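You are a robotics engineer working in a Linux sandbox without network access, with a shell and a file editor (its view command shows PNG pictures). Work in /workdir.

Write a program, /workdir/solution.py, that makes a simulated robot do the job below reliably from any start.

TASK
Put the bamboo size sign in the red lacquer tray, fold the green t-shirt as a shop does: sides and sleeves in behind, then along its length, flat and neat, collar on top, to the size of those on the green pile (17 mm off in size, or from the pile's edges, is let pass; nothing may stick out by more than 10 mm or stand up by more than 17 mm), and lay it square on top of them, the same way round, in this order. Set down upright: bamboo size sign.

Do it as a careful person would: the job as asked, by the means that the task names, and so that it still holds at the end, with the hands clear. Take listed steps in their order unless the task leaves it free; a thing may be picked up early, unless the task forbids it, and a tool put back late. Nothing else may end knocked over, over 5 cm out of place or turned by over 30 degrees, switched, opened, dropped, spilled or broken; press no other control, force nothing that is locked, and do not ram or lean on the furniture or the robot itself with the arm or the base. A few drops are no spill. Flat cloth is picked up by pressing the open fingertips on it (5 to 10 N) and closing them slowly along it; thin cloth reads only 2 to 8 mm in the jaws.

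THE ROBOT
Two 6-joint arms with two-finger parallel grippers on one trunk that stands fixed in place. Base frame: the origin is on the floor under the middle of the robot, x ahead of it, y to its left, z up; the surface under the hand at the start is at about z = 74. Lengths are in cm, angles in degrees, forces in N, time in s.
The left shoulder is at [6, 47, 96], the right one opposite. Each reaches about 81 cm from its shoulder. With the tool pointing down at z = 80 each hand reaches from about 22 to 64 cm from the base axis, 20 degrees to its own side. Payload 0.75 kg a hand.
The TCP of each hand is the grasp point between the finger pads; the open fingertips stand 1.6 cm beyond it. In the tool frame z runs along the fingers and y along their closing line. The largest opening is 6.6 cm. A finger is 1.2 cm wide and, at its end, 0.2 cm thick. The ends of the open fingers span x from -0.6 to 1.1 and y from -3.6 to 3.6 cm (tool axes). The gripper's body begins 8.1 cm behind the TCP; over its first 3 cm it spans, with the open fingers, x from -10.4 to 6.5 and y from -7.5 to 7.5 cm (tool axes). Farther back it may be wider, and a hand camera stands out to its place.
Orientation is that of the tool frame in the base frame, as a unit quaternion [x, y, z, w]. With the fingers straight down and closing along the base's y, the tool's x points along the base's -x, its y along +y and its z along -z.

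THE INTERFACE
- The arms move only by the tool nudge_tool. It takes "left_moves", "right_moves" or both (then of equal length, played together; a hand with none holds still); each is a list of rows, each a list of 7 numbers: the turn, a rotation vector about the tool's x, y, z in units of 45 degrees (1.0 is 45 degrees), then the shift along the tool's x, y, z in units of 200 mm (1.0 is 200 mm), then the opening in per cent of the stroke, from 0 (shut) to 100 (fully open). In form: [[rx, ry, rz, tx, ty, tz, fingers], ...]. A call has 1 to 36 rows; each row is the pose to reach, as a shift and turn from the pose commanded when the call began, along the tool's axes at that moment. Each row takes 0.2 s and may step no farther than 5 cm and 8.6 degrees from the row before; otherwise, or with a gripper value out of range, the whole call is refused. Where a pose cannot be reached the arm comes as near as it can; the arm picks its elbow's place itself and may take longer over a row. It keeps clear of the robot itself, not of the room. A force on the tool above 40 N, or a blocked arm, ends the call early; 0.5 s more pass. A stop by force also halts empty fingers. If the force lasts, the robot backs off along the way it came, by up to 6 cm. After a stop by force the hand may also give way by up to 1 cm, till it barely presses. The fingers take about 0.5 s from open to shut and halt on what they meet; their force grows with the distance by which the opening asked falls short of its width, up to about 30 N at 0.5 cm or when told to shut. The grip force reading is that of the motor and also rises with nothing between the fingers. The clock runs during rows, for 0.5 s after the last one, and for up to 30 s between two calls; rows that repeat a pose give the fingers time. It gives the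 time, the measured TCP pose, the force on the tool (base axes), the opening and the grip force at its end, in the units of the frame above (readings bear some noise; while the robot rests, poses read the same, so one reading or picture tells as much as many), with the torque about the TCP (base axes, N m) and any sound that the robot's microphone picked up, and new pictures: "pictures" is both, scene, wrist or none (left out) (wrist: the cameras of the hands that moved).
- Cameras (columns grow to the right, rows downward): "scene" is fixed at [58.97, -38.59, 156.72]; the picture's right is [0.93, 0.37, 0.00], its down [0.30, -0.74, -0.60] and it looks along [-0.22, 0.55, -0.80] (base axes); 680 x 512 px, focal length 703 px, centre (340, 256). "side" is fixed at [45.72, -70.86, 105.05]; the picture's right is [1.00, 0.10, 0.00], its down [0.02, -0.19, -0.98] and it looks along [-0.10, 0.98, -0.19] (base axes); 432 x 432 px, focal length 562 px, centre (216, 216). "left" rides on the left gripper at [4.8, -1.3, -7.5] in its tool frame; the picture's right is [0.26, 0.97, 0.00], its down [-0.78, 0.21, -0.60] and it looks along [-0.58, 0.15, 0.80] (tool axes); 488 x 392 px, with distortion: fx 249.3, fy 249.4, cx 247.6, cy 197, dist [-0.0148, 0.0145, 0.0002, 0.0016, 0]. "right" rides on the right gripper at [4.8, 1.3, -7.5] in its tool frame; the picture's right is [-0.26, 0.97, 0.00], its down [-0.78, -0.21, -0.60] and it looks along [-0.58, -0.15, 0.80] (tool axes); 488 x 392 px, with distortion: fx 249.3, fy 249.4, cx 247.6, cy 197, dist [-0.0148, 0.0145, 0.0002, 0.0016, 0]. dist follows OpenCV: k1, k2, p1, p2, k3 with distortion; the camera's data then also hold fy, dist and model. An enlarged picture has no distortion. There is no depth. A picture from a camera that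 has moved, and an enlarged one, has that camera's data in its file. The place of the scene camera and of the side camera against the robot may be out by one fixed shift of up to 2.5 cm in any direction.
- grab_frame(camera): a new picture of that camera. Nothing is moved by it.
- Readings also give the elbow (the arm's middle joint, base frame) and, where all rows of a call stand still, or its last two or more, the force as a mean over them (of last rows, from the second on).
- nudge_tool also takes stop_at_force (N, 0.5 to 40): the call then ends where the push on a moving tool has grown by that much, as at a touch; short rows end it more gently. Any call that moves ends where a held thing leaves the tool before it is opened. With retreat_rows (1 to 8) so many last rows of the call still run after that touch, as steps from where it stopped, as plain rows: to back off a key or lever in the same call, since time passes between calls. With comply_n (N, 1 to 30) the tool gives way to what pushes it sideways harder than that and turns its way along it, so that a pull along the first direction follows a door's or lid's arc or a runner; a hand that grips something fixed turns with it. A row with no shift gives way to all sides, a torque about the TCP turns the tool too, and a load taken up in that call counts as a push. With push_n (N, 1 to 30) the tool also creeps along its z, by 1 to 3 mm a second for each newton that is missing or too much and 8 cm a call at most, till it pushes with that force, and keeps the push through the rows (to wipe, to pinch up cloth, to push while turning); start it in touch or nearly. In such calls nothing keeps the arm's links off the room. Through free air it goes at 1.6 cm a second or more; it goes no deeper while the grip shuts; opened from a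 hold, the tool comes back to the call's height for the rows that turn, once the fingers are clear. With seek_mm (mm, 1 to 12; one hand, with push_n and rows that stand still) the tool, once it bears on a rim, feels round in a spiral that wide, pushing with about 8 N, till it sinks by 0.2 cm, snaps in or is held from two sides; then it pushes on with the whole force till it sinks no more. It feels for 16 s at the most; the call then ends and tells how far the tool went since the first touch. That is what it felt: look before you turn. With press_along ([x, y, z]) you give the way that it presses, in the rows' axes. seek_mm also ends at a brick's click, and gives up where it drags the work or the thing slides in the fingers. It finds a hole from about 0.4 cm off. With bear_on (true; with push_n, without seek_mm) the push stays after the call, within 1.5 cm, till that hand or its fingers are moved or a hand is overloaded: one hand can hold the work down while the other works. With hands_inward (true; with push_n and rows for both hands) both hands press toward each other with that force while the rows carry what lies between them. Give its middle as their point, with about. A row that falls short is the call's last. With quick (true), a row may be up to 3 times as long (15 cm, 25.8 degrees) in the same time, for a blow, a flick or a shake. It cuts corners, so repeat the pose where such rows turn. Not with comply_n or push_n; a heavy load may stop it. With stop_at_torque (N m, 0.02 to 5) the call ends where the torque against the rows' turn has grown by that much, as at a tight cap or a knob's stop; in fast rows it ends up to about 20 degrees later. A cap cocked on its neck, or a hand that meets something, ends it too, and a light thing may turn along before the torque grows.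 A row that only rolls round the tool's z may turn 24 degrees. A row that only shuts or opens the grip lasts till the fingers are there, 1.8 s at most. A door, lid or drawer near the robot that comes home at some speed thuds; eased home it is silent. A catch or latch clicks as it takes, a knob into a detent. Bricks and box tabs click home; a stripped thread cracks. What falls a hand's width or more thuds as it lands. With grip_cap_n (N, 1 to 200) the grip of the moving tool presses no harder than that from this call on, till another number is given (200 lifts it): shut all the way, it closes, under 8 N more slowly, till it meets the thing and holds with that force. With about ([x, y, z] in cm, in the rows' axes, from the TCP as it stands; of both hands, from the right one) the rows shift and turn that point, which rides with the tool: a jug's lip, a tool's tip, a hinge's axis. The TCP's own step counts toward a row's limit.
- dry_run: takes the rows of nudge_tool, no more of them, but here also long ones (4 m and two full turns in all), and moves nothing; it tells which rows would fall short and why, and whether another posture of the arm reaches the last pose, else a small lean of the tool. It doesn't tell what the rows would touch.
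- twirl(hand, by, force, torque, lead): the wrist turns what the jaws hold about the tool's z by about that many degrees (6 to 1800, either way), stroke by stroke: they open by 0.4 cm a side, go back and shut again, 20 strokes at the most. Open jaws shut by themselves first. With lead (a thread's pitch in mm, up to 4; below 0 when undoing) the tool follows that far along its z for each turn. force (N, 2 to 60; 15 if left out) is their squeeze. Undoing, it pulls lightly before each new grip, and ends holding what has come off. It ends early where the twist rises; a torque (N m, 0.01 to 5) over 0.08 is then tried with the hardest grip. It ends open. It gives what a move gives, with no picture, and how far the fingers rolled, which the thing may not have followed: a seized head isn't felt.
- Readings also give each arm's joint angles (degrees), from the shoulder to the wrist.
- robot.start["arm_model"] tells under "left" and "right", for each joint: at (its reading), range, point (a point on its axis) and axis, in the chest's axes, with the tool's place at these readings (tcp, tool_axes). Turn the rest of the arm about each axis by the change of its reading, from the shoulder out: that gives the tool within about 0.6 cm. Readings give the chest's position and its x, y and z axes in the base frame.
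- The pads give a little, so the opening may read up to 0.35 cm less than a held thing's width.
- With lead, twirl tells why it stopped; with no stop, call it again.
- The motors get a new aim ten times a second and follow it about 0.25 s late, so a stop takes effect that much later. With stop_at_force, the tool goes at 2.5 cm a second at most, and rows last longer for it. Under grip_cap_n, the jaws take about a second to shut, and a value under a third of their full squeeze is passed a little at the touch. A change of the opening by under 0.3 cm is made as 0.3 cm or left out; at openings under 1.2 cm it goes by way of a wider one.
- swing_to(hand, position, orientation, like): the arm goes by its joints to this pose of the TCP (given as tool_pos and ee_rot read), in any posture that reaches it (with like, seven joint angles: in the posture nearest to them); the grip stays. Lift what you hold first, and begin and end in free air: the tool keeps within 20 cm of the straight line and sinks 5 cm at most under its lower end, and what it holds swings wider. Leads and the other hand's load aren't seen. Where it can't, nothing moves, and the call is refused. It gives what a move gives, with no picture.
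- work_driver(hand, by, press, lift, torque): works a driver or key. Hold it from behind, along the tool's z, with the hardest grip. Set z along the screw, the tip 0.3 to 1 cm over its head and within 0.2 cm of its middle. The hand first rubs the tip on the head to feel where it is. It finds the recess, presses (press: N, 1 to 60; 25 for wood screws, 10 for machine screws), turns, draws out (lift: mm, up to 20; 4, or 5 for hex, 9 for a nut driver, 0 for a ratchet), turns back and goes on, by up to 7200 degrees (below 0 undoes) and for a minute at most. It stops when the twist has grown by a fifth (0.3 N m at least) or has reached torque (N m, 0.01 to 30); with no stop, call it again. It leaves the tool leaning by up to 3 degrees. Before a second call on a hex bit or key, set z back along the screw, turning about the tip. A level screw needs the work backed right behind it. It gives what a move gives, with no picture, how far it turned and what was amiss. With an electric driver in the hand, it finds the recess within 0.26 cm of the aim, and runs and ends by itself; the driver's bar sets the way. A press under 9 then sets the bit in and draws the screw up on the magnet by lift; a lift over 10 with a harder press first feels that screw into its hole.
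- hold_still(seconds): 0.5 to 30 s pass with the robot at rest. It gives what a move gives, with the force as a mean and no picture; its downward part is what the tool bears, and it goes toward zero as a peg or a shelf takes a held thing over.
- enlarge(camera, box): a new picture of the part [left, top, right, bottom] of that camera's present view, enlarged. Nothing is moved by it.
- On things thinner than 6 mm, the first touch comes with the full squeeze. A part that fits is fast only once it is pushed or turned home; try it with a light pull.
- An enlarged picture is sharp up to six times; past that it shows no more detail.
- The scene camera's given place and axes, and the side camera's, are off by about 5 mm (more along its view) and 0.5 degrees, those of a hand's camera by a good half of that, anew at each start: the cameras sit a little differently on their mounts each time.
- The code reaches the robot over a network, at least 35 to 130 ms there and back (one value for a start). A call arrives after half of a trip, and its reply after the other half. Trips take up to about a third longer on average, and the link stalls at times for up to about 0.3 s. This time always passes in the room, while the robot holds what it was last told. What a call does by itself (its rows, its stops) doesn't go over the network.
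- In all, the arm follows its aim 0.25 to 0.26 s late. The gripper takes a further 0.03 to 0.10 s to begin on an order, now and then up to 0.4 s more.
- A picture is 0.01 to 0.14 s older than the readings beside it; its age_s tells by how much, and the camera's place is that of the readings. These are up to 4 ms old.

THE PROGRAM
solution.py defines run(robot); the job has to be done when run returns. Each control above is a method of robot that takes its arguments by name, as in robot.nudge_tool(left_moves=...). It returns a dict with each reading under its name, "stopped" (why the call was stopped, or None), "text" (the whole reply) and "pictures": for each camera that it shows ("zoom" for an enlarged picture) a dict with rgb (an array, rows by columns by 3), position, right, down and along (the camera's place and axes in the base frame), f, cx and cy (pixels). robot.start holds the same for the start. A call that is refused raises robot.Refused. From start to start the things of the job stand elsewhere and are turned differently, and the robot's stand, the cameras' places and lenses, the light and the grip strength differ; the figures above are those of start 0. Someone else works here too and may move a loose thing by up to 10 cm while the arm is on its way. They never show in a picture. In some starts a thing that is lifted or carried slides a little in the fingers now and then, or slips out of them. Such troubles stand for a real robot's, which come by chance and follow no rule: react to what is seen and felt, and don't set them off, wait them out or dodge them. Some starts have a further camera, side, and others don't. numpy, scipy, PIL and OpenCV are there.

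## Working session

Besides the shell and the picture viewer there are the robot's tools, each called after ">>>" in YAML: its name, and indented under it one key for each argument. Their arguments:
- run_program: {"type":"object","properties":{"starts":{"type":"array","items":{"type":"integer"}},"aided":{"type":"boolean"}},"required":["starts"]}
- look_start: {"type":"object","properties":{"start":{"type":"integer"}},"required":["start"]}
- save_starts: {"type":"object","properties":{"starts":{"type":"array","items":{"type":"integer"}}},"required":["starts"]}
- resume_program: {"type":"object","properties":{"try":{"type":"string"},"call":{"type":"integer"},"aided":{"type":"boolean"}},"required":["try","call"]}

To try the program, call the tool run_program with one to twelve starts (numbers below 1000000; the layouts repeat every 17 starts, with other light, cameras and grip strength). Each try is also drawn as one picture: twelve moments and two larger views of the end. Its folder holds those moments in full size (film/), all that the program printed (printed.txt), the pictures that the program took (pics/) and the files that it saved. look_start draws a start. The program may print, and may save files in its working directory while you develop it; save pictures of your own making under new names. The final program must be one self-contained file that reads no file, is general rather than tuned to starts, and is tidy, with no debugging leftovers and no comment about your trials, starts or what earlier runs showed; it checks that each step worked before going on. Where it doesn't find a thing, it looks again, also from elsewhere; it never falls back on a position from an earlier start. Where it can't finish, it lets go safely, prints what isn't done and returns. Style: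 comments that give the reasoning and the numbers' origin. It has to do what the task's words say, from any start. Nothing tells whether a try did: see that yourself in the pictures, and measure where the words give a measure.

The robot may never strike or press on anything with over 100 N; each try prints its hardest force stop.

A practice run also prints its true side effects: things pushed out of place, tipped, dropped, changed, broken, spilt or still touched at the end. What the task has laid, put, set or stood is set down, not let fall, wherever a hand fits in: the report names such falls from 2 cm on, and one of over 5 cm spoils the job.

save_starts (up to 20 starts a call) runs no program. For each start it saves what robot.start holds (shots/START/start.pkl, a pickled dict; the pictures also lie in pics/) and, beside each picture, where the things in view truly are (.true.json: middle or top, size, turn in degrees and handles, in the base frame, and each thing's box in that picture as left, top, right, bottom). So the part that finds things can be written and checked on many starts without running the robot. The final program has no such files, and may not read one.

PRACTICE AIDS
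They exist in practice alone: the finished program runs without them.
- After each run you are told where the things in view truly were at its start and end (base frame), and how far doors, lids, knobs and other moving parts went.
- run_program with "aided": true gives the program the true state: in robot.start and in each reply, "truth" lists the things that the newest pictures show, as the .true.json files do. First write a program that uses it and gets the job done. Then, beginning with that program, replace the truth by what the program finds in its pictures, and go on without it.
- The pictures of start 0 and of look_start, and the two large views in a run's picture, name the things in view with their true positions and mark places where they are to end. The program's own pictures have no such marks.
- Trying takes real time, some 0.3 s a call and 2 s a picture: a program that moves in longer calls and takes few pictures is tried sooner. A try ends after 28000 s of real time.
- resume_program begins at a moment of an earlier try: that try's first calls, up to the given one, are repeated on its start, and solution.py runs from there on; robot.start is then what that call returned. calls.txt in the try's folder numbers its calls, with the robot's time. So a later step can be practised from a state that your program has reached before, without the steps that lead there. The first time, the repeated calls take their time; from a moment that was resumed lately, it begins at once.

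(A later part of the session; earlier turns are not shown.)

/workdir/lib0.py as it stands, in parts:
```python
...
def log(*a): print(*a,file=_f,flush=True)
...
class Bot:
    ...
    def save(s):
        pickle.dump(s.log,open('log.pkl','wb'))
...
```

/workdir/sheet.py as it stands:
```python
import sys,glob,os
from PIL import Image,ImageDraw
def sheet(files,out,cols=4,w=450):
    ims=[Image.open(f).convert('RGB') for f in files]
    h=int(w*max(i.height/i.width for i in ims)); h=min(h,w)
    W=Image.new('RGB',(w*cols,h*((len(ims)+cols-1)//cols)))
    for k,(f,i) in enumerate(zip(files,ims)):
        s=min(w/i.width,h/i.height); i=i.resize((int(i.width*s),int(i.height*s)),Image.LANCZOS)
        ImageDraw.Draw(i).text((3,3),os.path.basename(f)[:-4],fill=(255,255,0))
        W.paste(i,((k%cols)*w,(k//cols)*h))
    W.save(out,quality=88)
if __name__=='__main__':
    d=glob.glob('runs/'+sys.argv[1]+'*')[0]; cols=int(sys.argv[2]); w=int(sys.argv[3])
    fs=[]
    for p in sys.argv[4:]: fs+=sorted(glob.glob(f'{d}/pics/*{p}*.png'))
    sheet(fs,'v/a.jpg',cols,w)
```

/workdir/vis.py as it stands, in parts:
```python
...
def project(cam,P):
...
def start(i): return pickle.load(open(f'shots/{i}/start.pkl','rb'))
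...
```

```bash
cd /workdir && ls runs/008_start39/pics/*.png | wc -l; python3 sheet.py 008_start39 5 400 side scene; cat runs/008_start39/log.txt | cut -c1-220 | tail -32; python3 t3.py
```

```text
18
[22] swing t=86.2 stop=None
    r p=[28.5  -9.08 77.87] d=[-0.03 -0.18 -0.29] dr=[-0.4 -0.1 -0.2] F=[0.2, 0.9, 3.0] w=0.39 g=26.1
[25] half t=87.0 stop=None
    l p=[28.31  4.74 77.87] d=[-17.19  -0.21 -12.55] dr=[ 33.3 -71.4 -55.2] F=[-1.0, 1.4, 2.9] w=0.35 g=21.3
    r p=[28.3  -8.93 77.94] d=[-17.2    0.42 -12.48] dr=[-36.  -69.2  56.7] F=[-0.7, 2.9, 3.6] w=0.39 g=26.3
   TEXT ['left hand out of reach, approached as far as the arm can: row 1 (row 1: joint 6 at its end (1 is at the shoulder); short by 0.3 cm and 6.0 degrees)', 'right hand out of reach, approached as far as the arm can: 
[26] swing t=87.8 stop=None
    l p=[28.24  4.87 77.52] d=[-0.07  0.13 -0.35] dr=[ 0.4  0.1 -0.4] F=[-0.1, 0.3, 1.3] w=0.35 g=21.4
[27] swing t=88.6 stop=None
    r p=[28.25 -9.03 77.64] d=[-0.05 -0.1  -0.29] dr=[-0.2  0.1 -0.1] F=[1.4, -0.9, 1.6] w=0.39 g=25.3
UNREACHABLE left [60.4  3.4 80.6]
UNREACHABLE left [62.   3.4 77.5]
UNREACHABLE right [60.4 -7.8 80.6]
UNREACHABLE right [62.  -7.8 77.5]
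[30] half t=93.0 stop=None
    l p=[56.94  5.02 82.11] d=[-4.76  0.05  4.58] dr=[  5.1 -19.  -10.2] F=[-9.7, 4.1, 4.9] w=0.35 g=21.7
    r p=[57.7  -9.42 81.24] d=[-3.98 -0.05  3.67] dr=[ -1.7 -18.2   9.9] F=[-9.7, -3.5, 4.8] w=0.39 g=25.4
   TEXT ['left hand out of reach, approached as far as the arm can: row 19 (row 19: joint 2 at its end (1 is at the shoulder); short by 2.2 cm and 7.0 degrees)', 'right hand out of reach, approached as far as the arm can
[31] swing t=93.8 stop=None
    l p=[56.6   5.2  81.23] d=[-0.34  0.18 -0.88] dr=[0.7 0.7 0. ] F=[2.6, -1.7, 0.4] w=0.35 g=21.2
[32] swing t=94.6 stop=None
    r p=[57.49 -9.53 80.7 ] d=[-0.24 -0.11 -0.58] dr=[-0.4  0.4 -0. ] F=[1.3, 0.1, 1.8] w=0.39 g=25.9
[35] release t=96.3 stop=None
    l p=[56.3  11.17 81.31] d=[-0.64  0.15 -2.3 ] dr=[1.1 2.3 0.1] F=[8.5, -3.3, -5.7] w=2.34 g=0.0
    r p=[ 57.14 -15.52  80.59] d=[-0.59 -0.1  -2.19] dr=[-0.9  2.3 -0. ] F=[9.0, 1.8, -6.3] w=2.3 g=0.0
[36] up t=97.1 stop=None
    l p=[56.72 11.04 91.64] d=[-0.22  0.02 -1.97] dr=[0.6 1.3 0.1] F=[6.9, -2.2, -2.6] w=2.34 g=0.2
    r p=[ 57.52 -15.39  90.85] d=[-0.21  0.03 -1.93] dr=[-0.5  1.5  0. ] F=[8.2, 1.2, -2.9] w=2.3 g=0.0
[37] look t=98.8 stop=None
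    l p=[ 38.06  19.72 113.46] d=[ 0.06 -0.28 -1.14] dr=[ 1.3  1.9 -0.1] F=[-2.3, 2.7, -5.2] w=6.59 g=0.1
    r p=[ 39.13 -30.83 113.36] d=[ 0.13  0.17 -1.24] dr=[-1.   2.1 -0.7] F=[-0.6, -1.7, -4.2] w=6.59 g=0.0
SHIRT {'own_corners': [[65.2, -2.0, 74.9], [64.1, -6.3, 75.2], [54.9, -2.3, 74.5], [57.6, -9.1, 76.1]], 'neck': [62.5, -1.8, 74.8], 'top_z': 78.4, 'lies_open': 0.26}
0 0 right  rot [ 0.4 -0.9  0.9] pos [-0.97 -0.29  0.41] res 0.35 n 284 | tool-frame rot [-0.4 -0.9 -0.9] tip err [-0.82 -0.15  0.47]
0 2 scene  rot [-3.5  1.5  0.2] pos [4.08 4.3  1.81] res 0.32 n 292
0 3 left   rot [0.3 0.4 1.4] pos [ 0.3  -0.42  1.1 ] res 0.40 n 292 | tool-frame rot [ 0.1  0.5 -1.3] tip err [ 0.3  -0.27  1.06]
0 4 right  rot [-1.2  0.6  2.1] pos [0.61 0.41 1.48] res 0.37 n 278 | tool-frame rot [ 0.3  1.3 -2.1] tip err [0.41 0.37 1.38]
5 0 right  rot [0.5 1.  2.1] pos [-0.51 -0.25  0.9 ] res 0.24 n 397 | tool-frame rot [-0.5  0.9 -2.1] tip err [-0.61 -0.    0.81]
5 2 scene  rot [-0.  -0.5  0. ] pos [-1.44  0.67  0.13] res 0.30 n 376
5 3 left   rot [ 1.4  0.1 -0.7] pos [-0.08 -0.43  0.8 ] res 0.35 n 298 | tool-frame rot [-0.9  1.1  0.7] tip err [-0.13 -0.26  0.73]
5 4 right  rot [-0.6  0.8  3.1] pos [0.51 0.38 1.99] res 0.37 n 306 | tool-frame rot [-0.2  1.  -3.1] tip err [0.23 0.49 1.91]
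29 0 right  rot [-2.5 -1.4  0.7] pos [-0.29  0.01  0.09] res 0.27 n 381 | tool-frame rot [ 2.5 -1.4 -0.7] tip err [-0.04 -0.33  0.27]
29 2 scene  rot [ 0.4 -0.3 -0.3] pos [-1.03 -0.58  0.79] res 0.45 n 434
29 3 left   rot [-0.8 -0.6  3.2] pos [-0.31 -0.9  -0.25] res 0.37 n 306 | tool-frame rot [ 0.1 -1.  -3.2] tip err [-0.07 -0.8  -0.17]
29 4 right  rot [-4.3  0.5  1.1] pos [0.8  0.66 1.69] res 0.47 n 314 | tool-frame rot [ 2.4  3.6 -1. ] tip err [0.67 0.06 1.44]
39 0 right  rot [0.4 0.4 2.7] pos [-0.89 -0.18  0.82] res 0.24 n 326 | tool-frame rot [-0.3  0.4 -2.7] tip err [-0.88  0.1   0.78]
39 2 scene  rot [ 1.2 -0.3  0.5] pos [ 0.04 -0.66  1.67] res 0.37 n 325
39 3 left   rot [ 1.4  0.3 -0.6] pos [-0.12 -0.27  0.9 ] res 0.38 n 293 | tool-frame rot [-0.7  1.2  0.6] tip err [-0.19 -0.09  0.81]
39 4 right  rot [-0.5  0.6  3. ] pos [0.22 0.34 1.88] res 0.43 n 310 | tool-frame rot [-0.2  0.8 -3. ] tip err [-0.03  0.48  1.82]
44 0 right  rot [-0.5 -2.7  2. ] pos [-0.65  0.68  0.1 ] res 0.43 n 292 | tool-frame rot [ 0.6 -2.8 -1.9] tip err [-0.18  0.76  0.34]
44 2 scene  rot [ 0.  -0.6 -0. ] pos [-0.17 -1.79 -0.76] res 0.45 n 436
44 3 left   rot [-1.3 -0.9 -2. ] pos [-1.23 -0.1  -0.56] res 0.27 n 271 | tool-frame rot [ 0.2 -1.5  2. ] tip err [-1.19 -0.45 -0.44]
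44 4 right  rot [-2.4 -1.1  3.1] pos [0.71 0.97 1.59] res 0.42 n 308 | tool-frame rot [ 2.4  1.2 -3.1] tip err [0.72 0.81 1.54]
56 0 right  rot [0.7 1.3 2.2] pos [-0.06 -0.39  0.24] res 0.53 n 273 | tool-frame rot [-0.7  1.2 -2.2] tip err [-0.21 -0.09  0.12]
56 2 scene  rot [-1.4  5.3  1.4] pos [ 8.11  2.95 -3.08] res 0.46 n 378
56 3 left   rot [ 1.2  0.8 -0.7] pos [ 0.04 -0.29  1.25] res 0.39 n 294 | tool-frame rot [-0.2  1.4  0.7] tip err [-0.12 -0.14  1.14]
56 4 right  rot [-0.8  1.   2.8] pos [0.48 0.77 1.29] res 0.47 n 310 | tool-frame rot [-0.3  1.3 -2.7] tip err [0.18 0.84 1.18]
```

View /workdir/v/a.jpg

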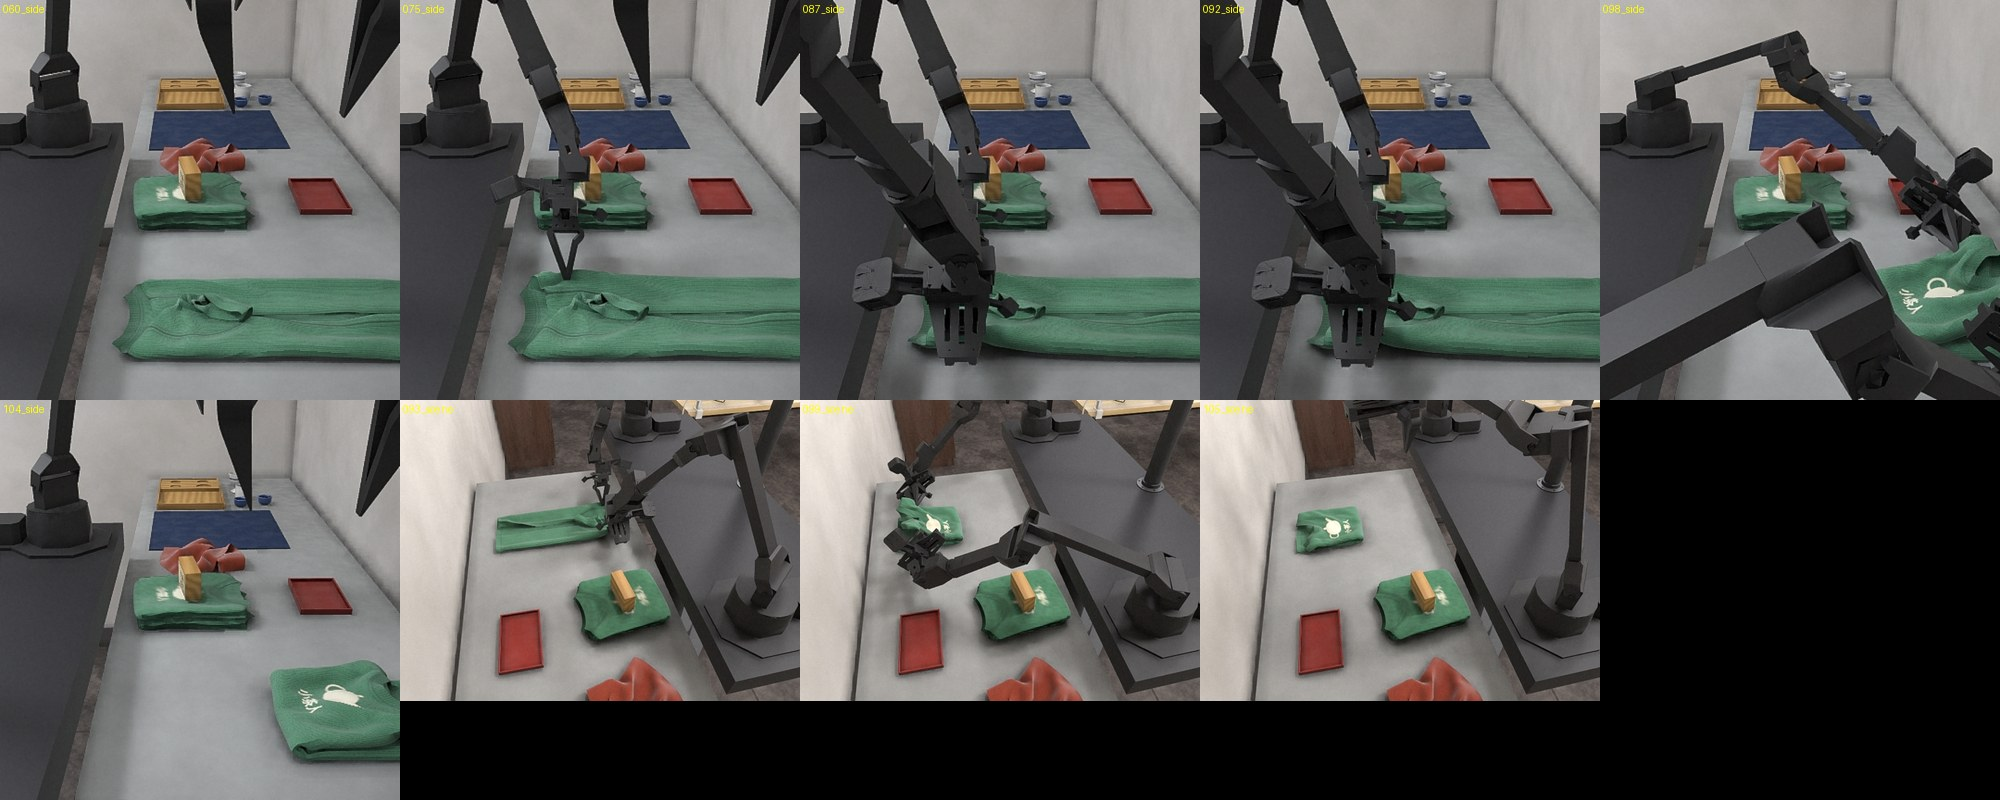

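```bash
cd /workdir && python3 - <<'E'
from sheet import sheet
import glob
fs=sorted(glob.glob('runs/008_start39/pics/*left*.png'))+sorted(glob.glob('runs/007_start44/pics/00[0-2]*left*.png'))+['shots/8/pics/000_left.png','shots/12/pics/000_left.png']
sheet(fs,'v/a.jpg',4,488)
E
head -40 runs/008_start39/log.txt | cut -c1-200; python3 - <<'E'
import pickle
L=pickle.load(open('/workdir/runs/008_start39/log.pkl','rb'))
print(L[6][1]['text']); print(L[6][1].keys()); print({k:v for k,v in L[5][1]['pictures']['left'].items() if k!='rgb'})
s=pickle.load(open('/workdir/shots/0/start.pkl','rb')); print(s['arm_model']['left'])
E
```

```text
[1] swing t=67.3 stop=None
    l p=[ 37.88  19.89 113.88] d=[-0.12 -0.11 -0.72] dr=[0.9 1.1 0.2] F=[-7.3, 4.4, -6.7] w=6.59 g=0.1
[2] swing t=68.2 stop=None
    r p=[ 38.9  -31.05 113.93] d=[-0.1  -0.05 -0.67] dr=[-0.5  1.1 -0.1] F=[-6.2, -3.5, -5.8] w=6.59 g=0.0
[3] to t=70.2 stop=None
    l p=[29.14  6.29 83.23] d=[ 0.14  0.08 -0.56] dr=[0.6 0.4 0.2] F=[0.3, 0.5, 1.8] w=5.23 g=0.1
[4] hover t=71.4 stop=None
    l p=[29.09  6.45 77.4 ] d=[ 0.16  0.28 -0.39] dr=[0.7 0.4 0.4] F=[0.6, -1.1, 2.1] w=5.23 g=0.1
[6] press t=73.2 stop=None
    l p=[29.07  6.4  75.94] d=[ 0.14  0.23 -0.05] dr=[0.6 0.1 0.5] F=[-3.2, 5.5, 20.6] w=5.34 g=2.1
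[8] close t=75.0 stop=None
    l p=[29.24  4.27 76.09] d=[0.31 0.74 0.1 ] dr=[0.7 0.4 0.4] F=[-3.0, 8.0, 7.1] w=0.35 g=21.3
[10] tilt t=76.6 stop=None
    l p=[28.57  4.54 78.35] d=[-0.43 -0.17 -0.57] dr=[23.4  0.9 -0.5] F=[3.8, -6.2, -3.8] w=0.35 g=21.5
   TEXT ['left hand out of reach, approached as far as the arm can: row 5 (row 5: joint 6 at its end (1 is at the shoulder); short by 0.3 cm and 7.0 degrees)']
[11] swing t=77.5 stop=None
    l p=[28.46  4.73 78.01] d=[-0.11  0.19 -0.34] dr=[0.5 0.3 0. ] F=[0.0, -1.0, 2.5] w=0.35 g=21.8
[14] to t=79.2 stop=None
    r p=[ 28.92 -11.1   83.42] d=[-0.08 -0.49 -0.37] dr=[-1.   0.5 -0.7] F=[-2.2, -2.2, 1.0] w=5.3 g=0.0
[15] hover t=80.3 stop=None
    r p=[ 29.15 -10.72  77.51] d=[ 0.11 -0.36 -0.28] dr=[-0.5  0.2 -0.8] F=[0.6, 2.0, 2.5] w=5.3 g=0.2
[17] press t=82.2 stop=None
    r p=[ 29.11 -10.63  75.74] d=[ 0.07 -0.27 -0.25] dr=[-0.5  0.2 -0.8] F=[-4.4, -6.8, 21.6] w=5.38 g=2.1
[19] close t=84.0 stop=None
    r p=[29.12 -8.46 75.78] d=[ 0.08 -0.74 -0.21] dr=[-0.4  0.  -0.2] F=[-2.3, -7.6, 7.1] w=0.43 g=26.4
[21] tilt t=85.4 stop=None
    r p=[28.53 -8.9  78.16] d=[-0.47  0.21 -0.76] dr=[-27.2   1.1   0.4] F=[3.0, 6.0, -4.0] w=0.39 g=25.9
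   TEXT ['right hand out of reach, approached as far as the arm can: row 4 (row 4: joint 6 at its end (1 is at the shoulder); short by 0.2 cm and 3.0 degrees)']
[22] swing t=86.2 stop=None
    r p=[28.5  -9.08 77.87] d=[-0.03 -0.18 -0.29] dr=[-0.4 -0.1 -0.2] F=[0.2, 0.9, 3.0] w=0.39 g=26.1
[25] half t=87.0 stop=None
    l p=[28.31  4.74 77.87] d=[-17.19  -0.21 -12.55] dr=[ 33.3 -71.4 -55.2] F=[-1.0, 1.4, 2.9] w=0.35 g=21.3
    r p=[28.3  -8.93 77.94] d=[-17.2    0.42 -12.48] dr=[-36.  -69.2  56.7] F=[-0.7, 2.9, 3.6] w=0.39 g=26.3
   TEXT ['left hand out of reach, approached as far as the arm can: row 1 (row 1: joint 6 at its end (1 is at the shoulder); short by 0.3 cm and 6.0 degrees)', 'right hand out of reach, approached as 
[26] swing t=87.8 stop=None
    l p=[28.24  4.87 77.52] d=[-0.07  0.13 -0.35] dr=[ 0.4  0.1 -0.4] F=[-0.1, 0.3, 1.3] w=0.35 g=21.4
[27] swing t=88.6 stop=None
    r p=[28.25 -9.03 77.64] d=[-0.05 -0.1  -0.29] dr=[-0.2  0.1 -0.1] F=[1.4, -0.9, 1.6] w=0.39 g=25.3
UNREACHABLE left [60.4  3.4 80.6]
UNREACHABLE left [62.   3.4 77.5]
time: 73.2
left_tool_pos: [29.07, 6.4, 75.94]
left_ee_rot: [0.999, 0.004, -0.001, 0.047]
left_force: [-3.2, 5.5, 20.6]
left_torque: [0.82, -0.04, 0.21]
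left_width: 5.34
left_gripper_force: 2.1
left_joint angles: [59.2, 37.6, 0.0, 95.0, 4.3, 42.9, -123.4]
left_elbow: [17.82, 27.21, 116.1]
right_tool_pos: [38.95, -31.06, 113.99]
right_ee_rot: [-0.675, 0.738, 0.001, -0.009]
right_force: [-4.9, -1.4, -4.0]
right_torque: [0.06, -0.07, -0.05]
right_width: 6.59
right_gripper_force: 0.1
right_joint angles: [25.9, 4.4, 0.0, 69.2, -0.2, 107.5, -59.1]
right_elbow: [13.41, -43.4, 125.5]
left joints allow a turn about the tool's z of: [50.0, -300.0]
chest position: [-0.01, 0.03, 96.0]
chest axes: [[1.0, 0.0, 0.0003], [0.0, 1.0, -0.0001], [-0.0003, 0.0001, 1.0]]
dict_keys(['stopped', 'text', 'time', 'left_tool_pos', 'left_ee_rot', 'left_force', 'left_torque', 'left_width', 'left_gripper_force', 'left_joint angles', 'left_elbow', 'right_tool_pos', 'right_ee_rot', 'right_force', 'right_torque', 'right_width', 'right_gripper_force', 'right_joint angles', 'right_elbow', "left joints allow a turn about the tool's z of", 'chest position', 'chest axes', 'truth', 'pictures'])
{'position': array([33.85,  8.42, 84.71]), 'right': array([ 0.2647, -0.9603,  0.0882]), 'down': array([-0.7704, -0.1555,  0.6183]), 'along': array([-0.5801, -0.2316, -0.7809]), 'f': 249.3, 'cx': 247.6, 'cy': 197.0, 'fy': 249.4, 'dist': array([-0.0148,  0.0145,  0.0002,  0.0016,  0.    ]), 'model': 'radial', 'age_s': 0.037}
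{'at': [27.57, -5.85, 0.0, 110.79, -0.07, 76.19, 27.41], 'range': [[-175.0, 175.0], [-104.0, 70.0], [0.0, 0.0], [2.0, 178.0], [-175.0, 175.0], [-105.0, 126.0], [-175.0, 175.0]], 'point': [[6.0, 47.0, -4.8], [6.0, 47.0, 0.0], [6.0, 47.0, 0.0], [8.54, 45.67, 30.45], [25.67, 36.73, 25.29], [34.24, 32.26, 22.72], [34.06, 32.37, 12.24]], 'axis': [[0.0, 0.0, -1.0], [0.4628, 0.8865, 0.0], [0.0, 0.0, 0.0], [0.4628, 0.8865, 0.0], [-0.8565, 0.4472, 0.2578], [0.4631, 0.8863, 0.0012], [0.017, -0.0102, 0.9998]], 'slides': [False, False, False, False, False, False, False], 'tcp': [33.9, 32.46, 2.75], 'tool_axes': [[-0.9999, 0.0021, 0.0162], [0.0023, 0.9999, 0.0101], [-0.0162, 0.0102, -0.9998]]}
```

View /workdir/v/a.jpg

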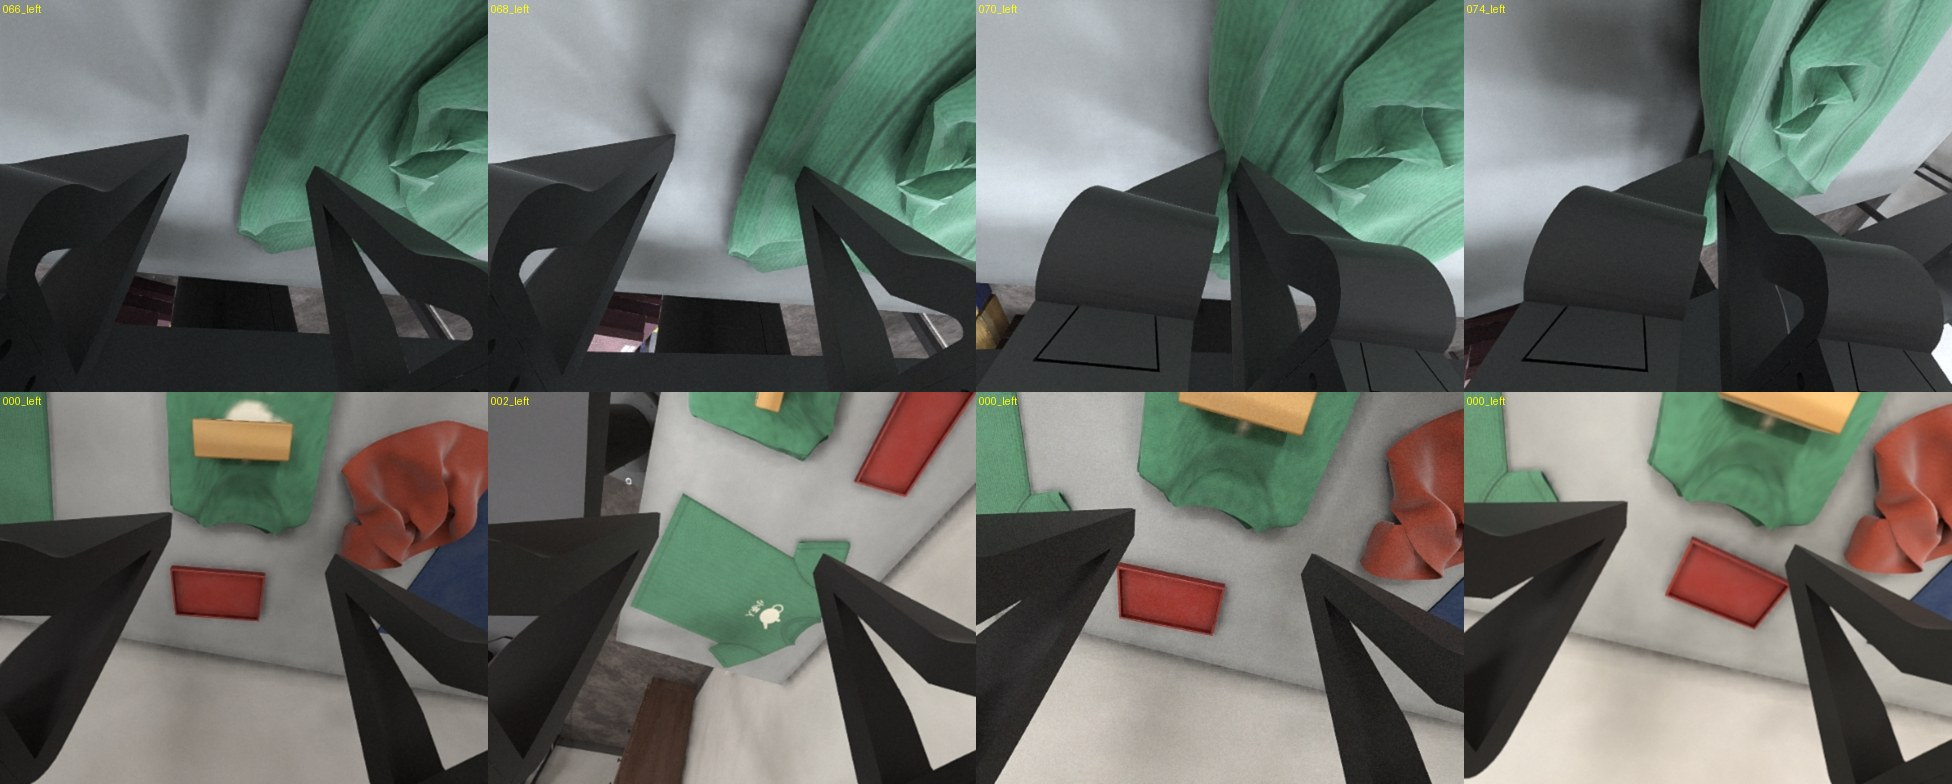

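```bash
cd /workdir && cat > c1.py <<'E'
from vis import *
import os,glob
S=sorted(int(d) for d in os.listdir('shots'))
def truth(i):
    T=[]
    for f in glob.glob(f'shots/{i}/pics/*.true.json'):
        for t in json.load(open(f))['things']:
            t={k:v for k,v in t.items() if k!='box'}
            if t not in T: T.append(t)
    return T
def get(T,n): return max((t for t in T if t['name']==n),key=lambda t:t['centre'][2])
if __name__=='__main__':
    ims=[]
    for i in S[:24]:
        s=start(i); T=truth(i); p=get(T,'folded green t-shirt'); g=get(T,'bamboo size sign')
        cam=s['pictures']['scene']; u,v=project(cam,np.array(p['centre'])+[10,0,0]).astype(int)
        im=np.pad(cam['rgb'],((200,200),(200,200),(0,0)))[v+200-110:v+200+110,u+200-160:u+200+160]; ims.append(im)
    Image.fromarray(np.vstack([np.hstack(ims[k:k+6]) for k in range(0,24,6)])).save('v/a.jpg',quality=90)
E
python3 c1.py
```

```text
(no output)
```

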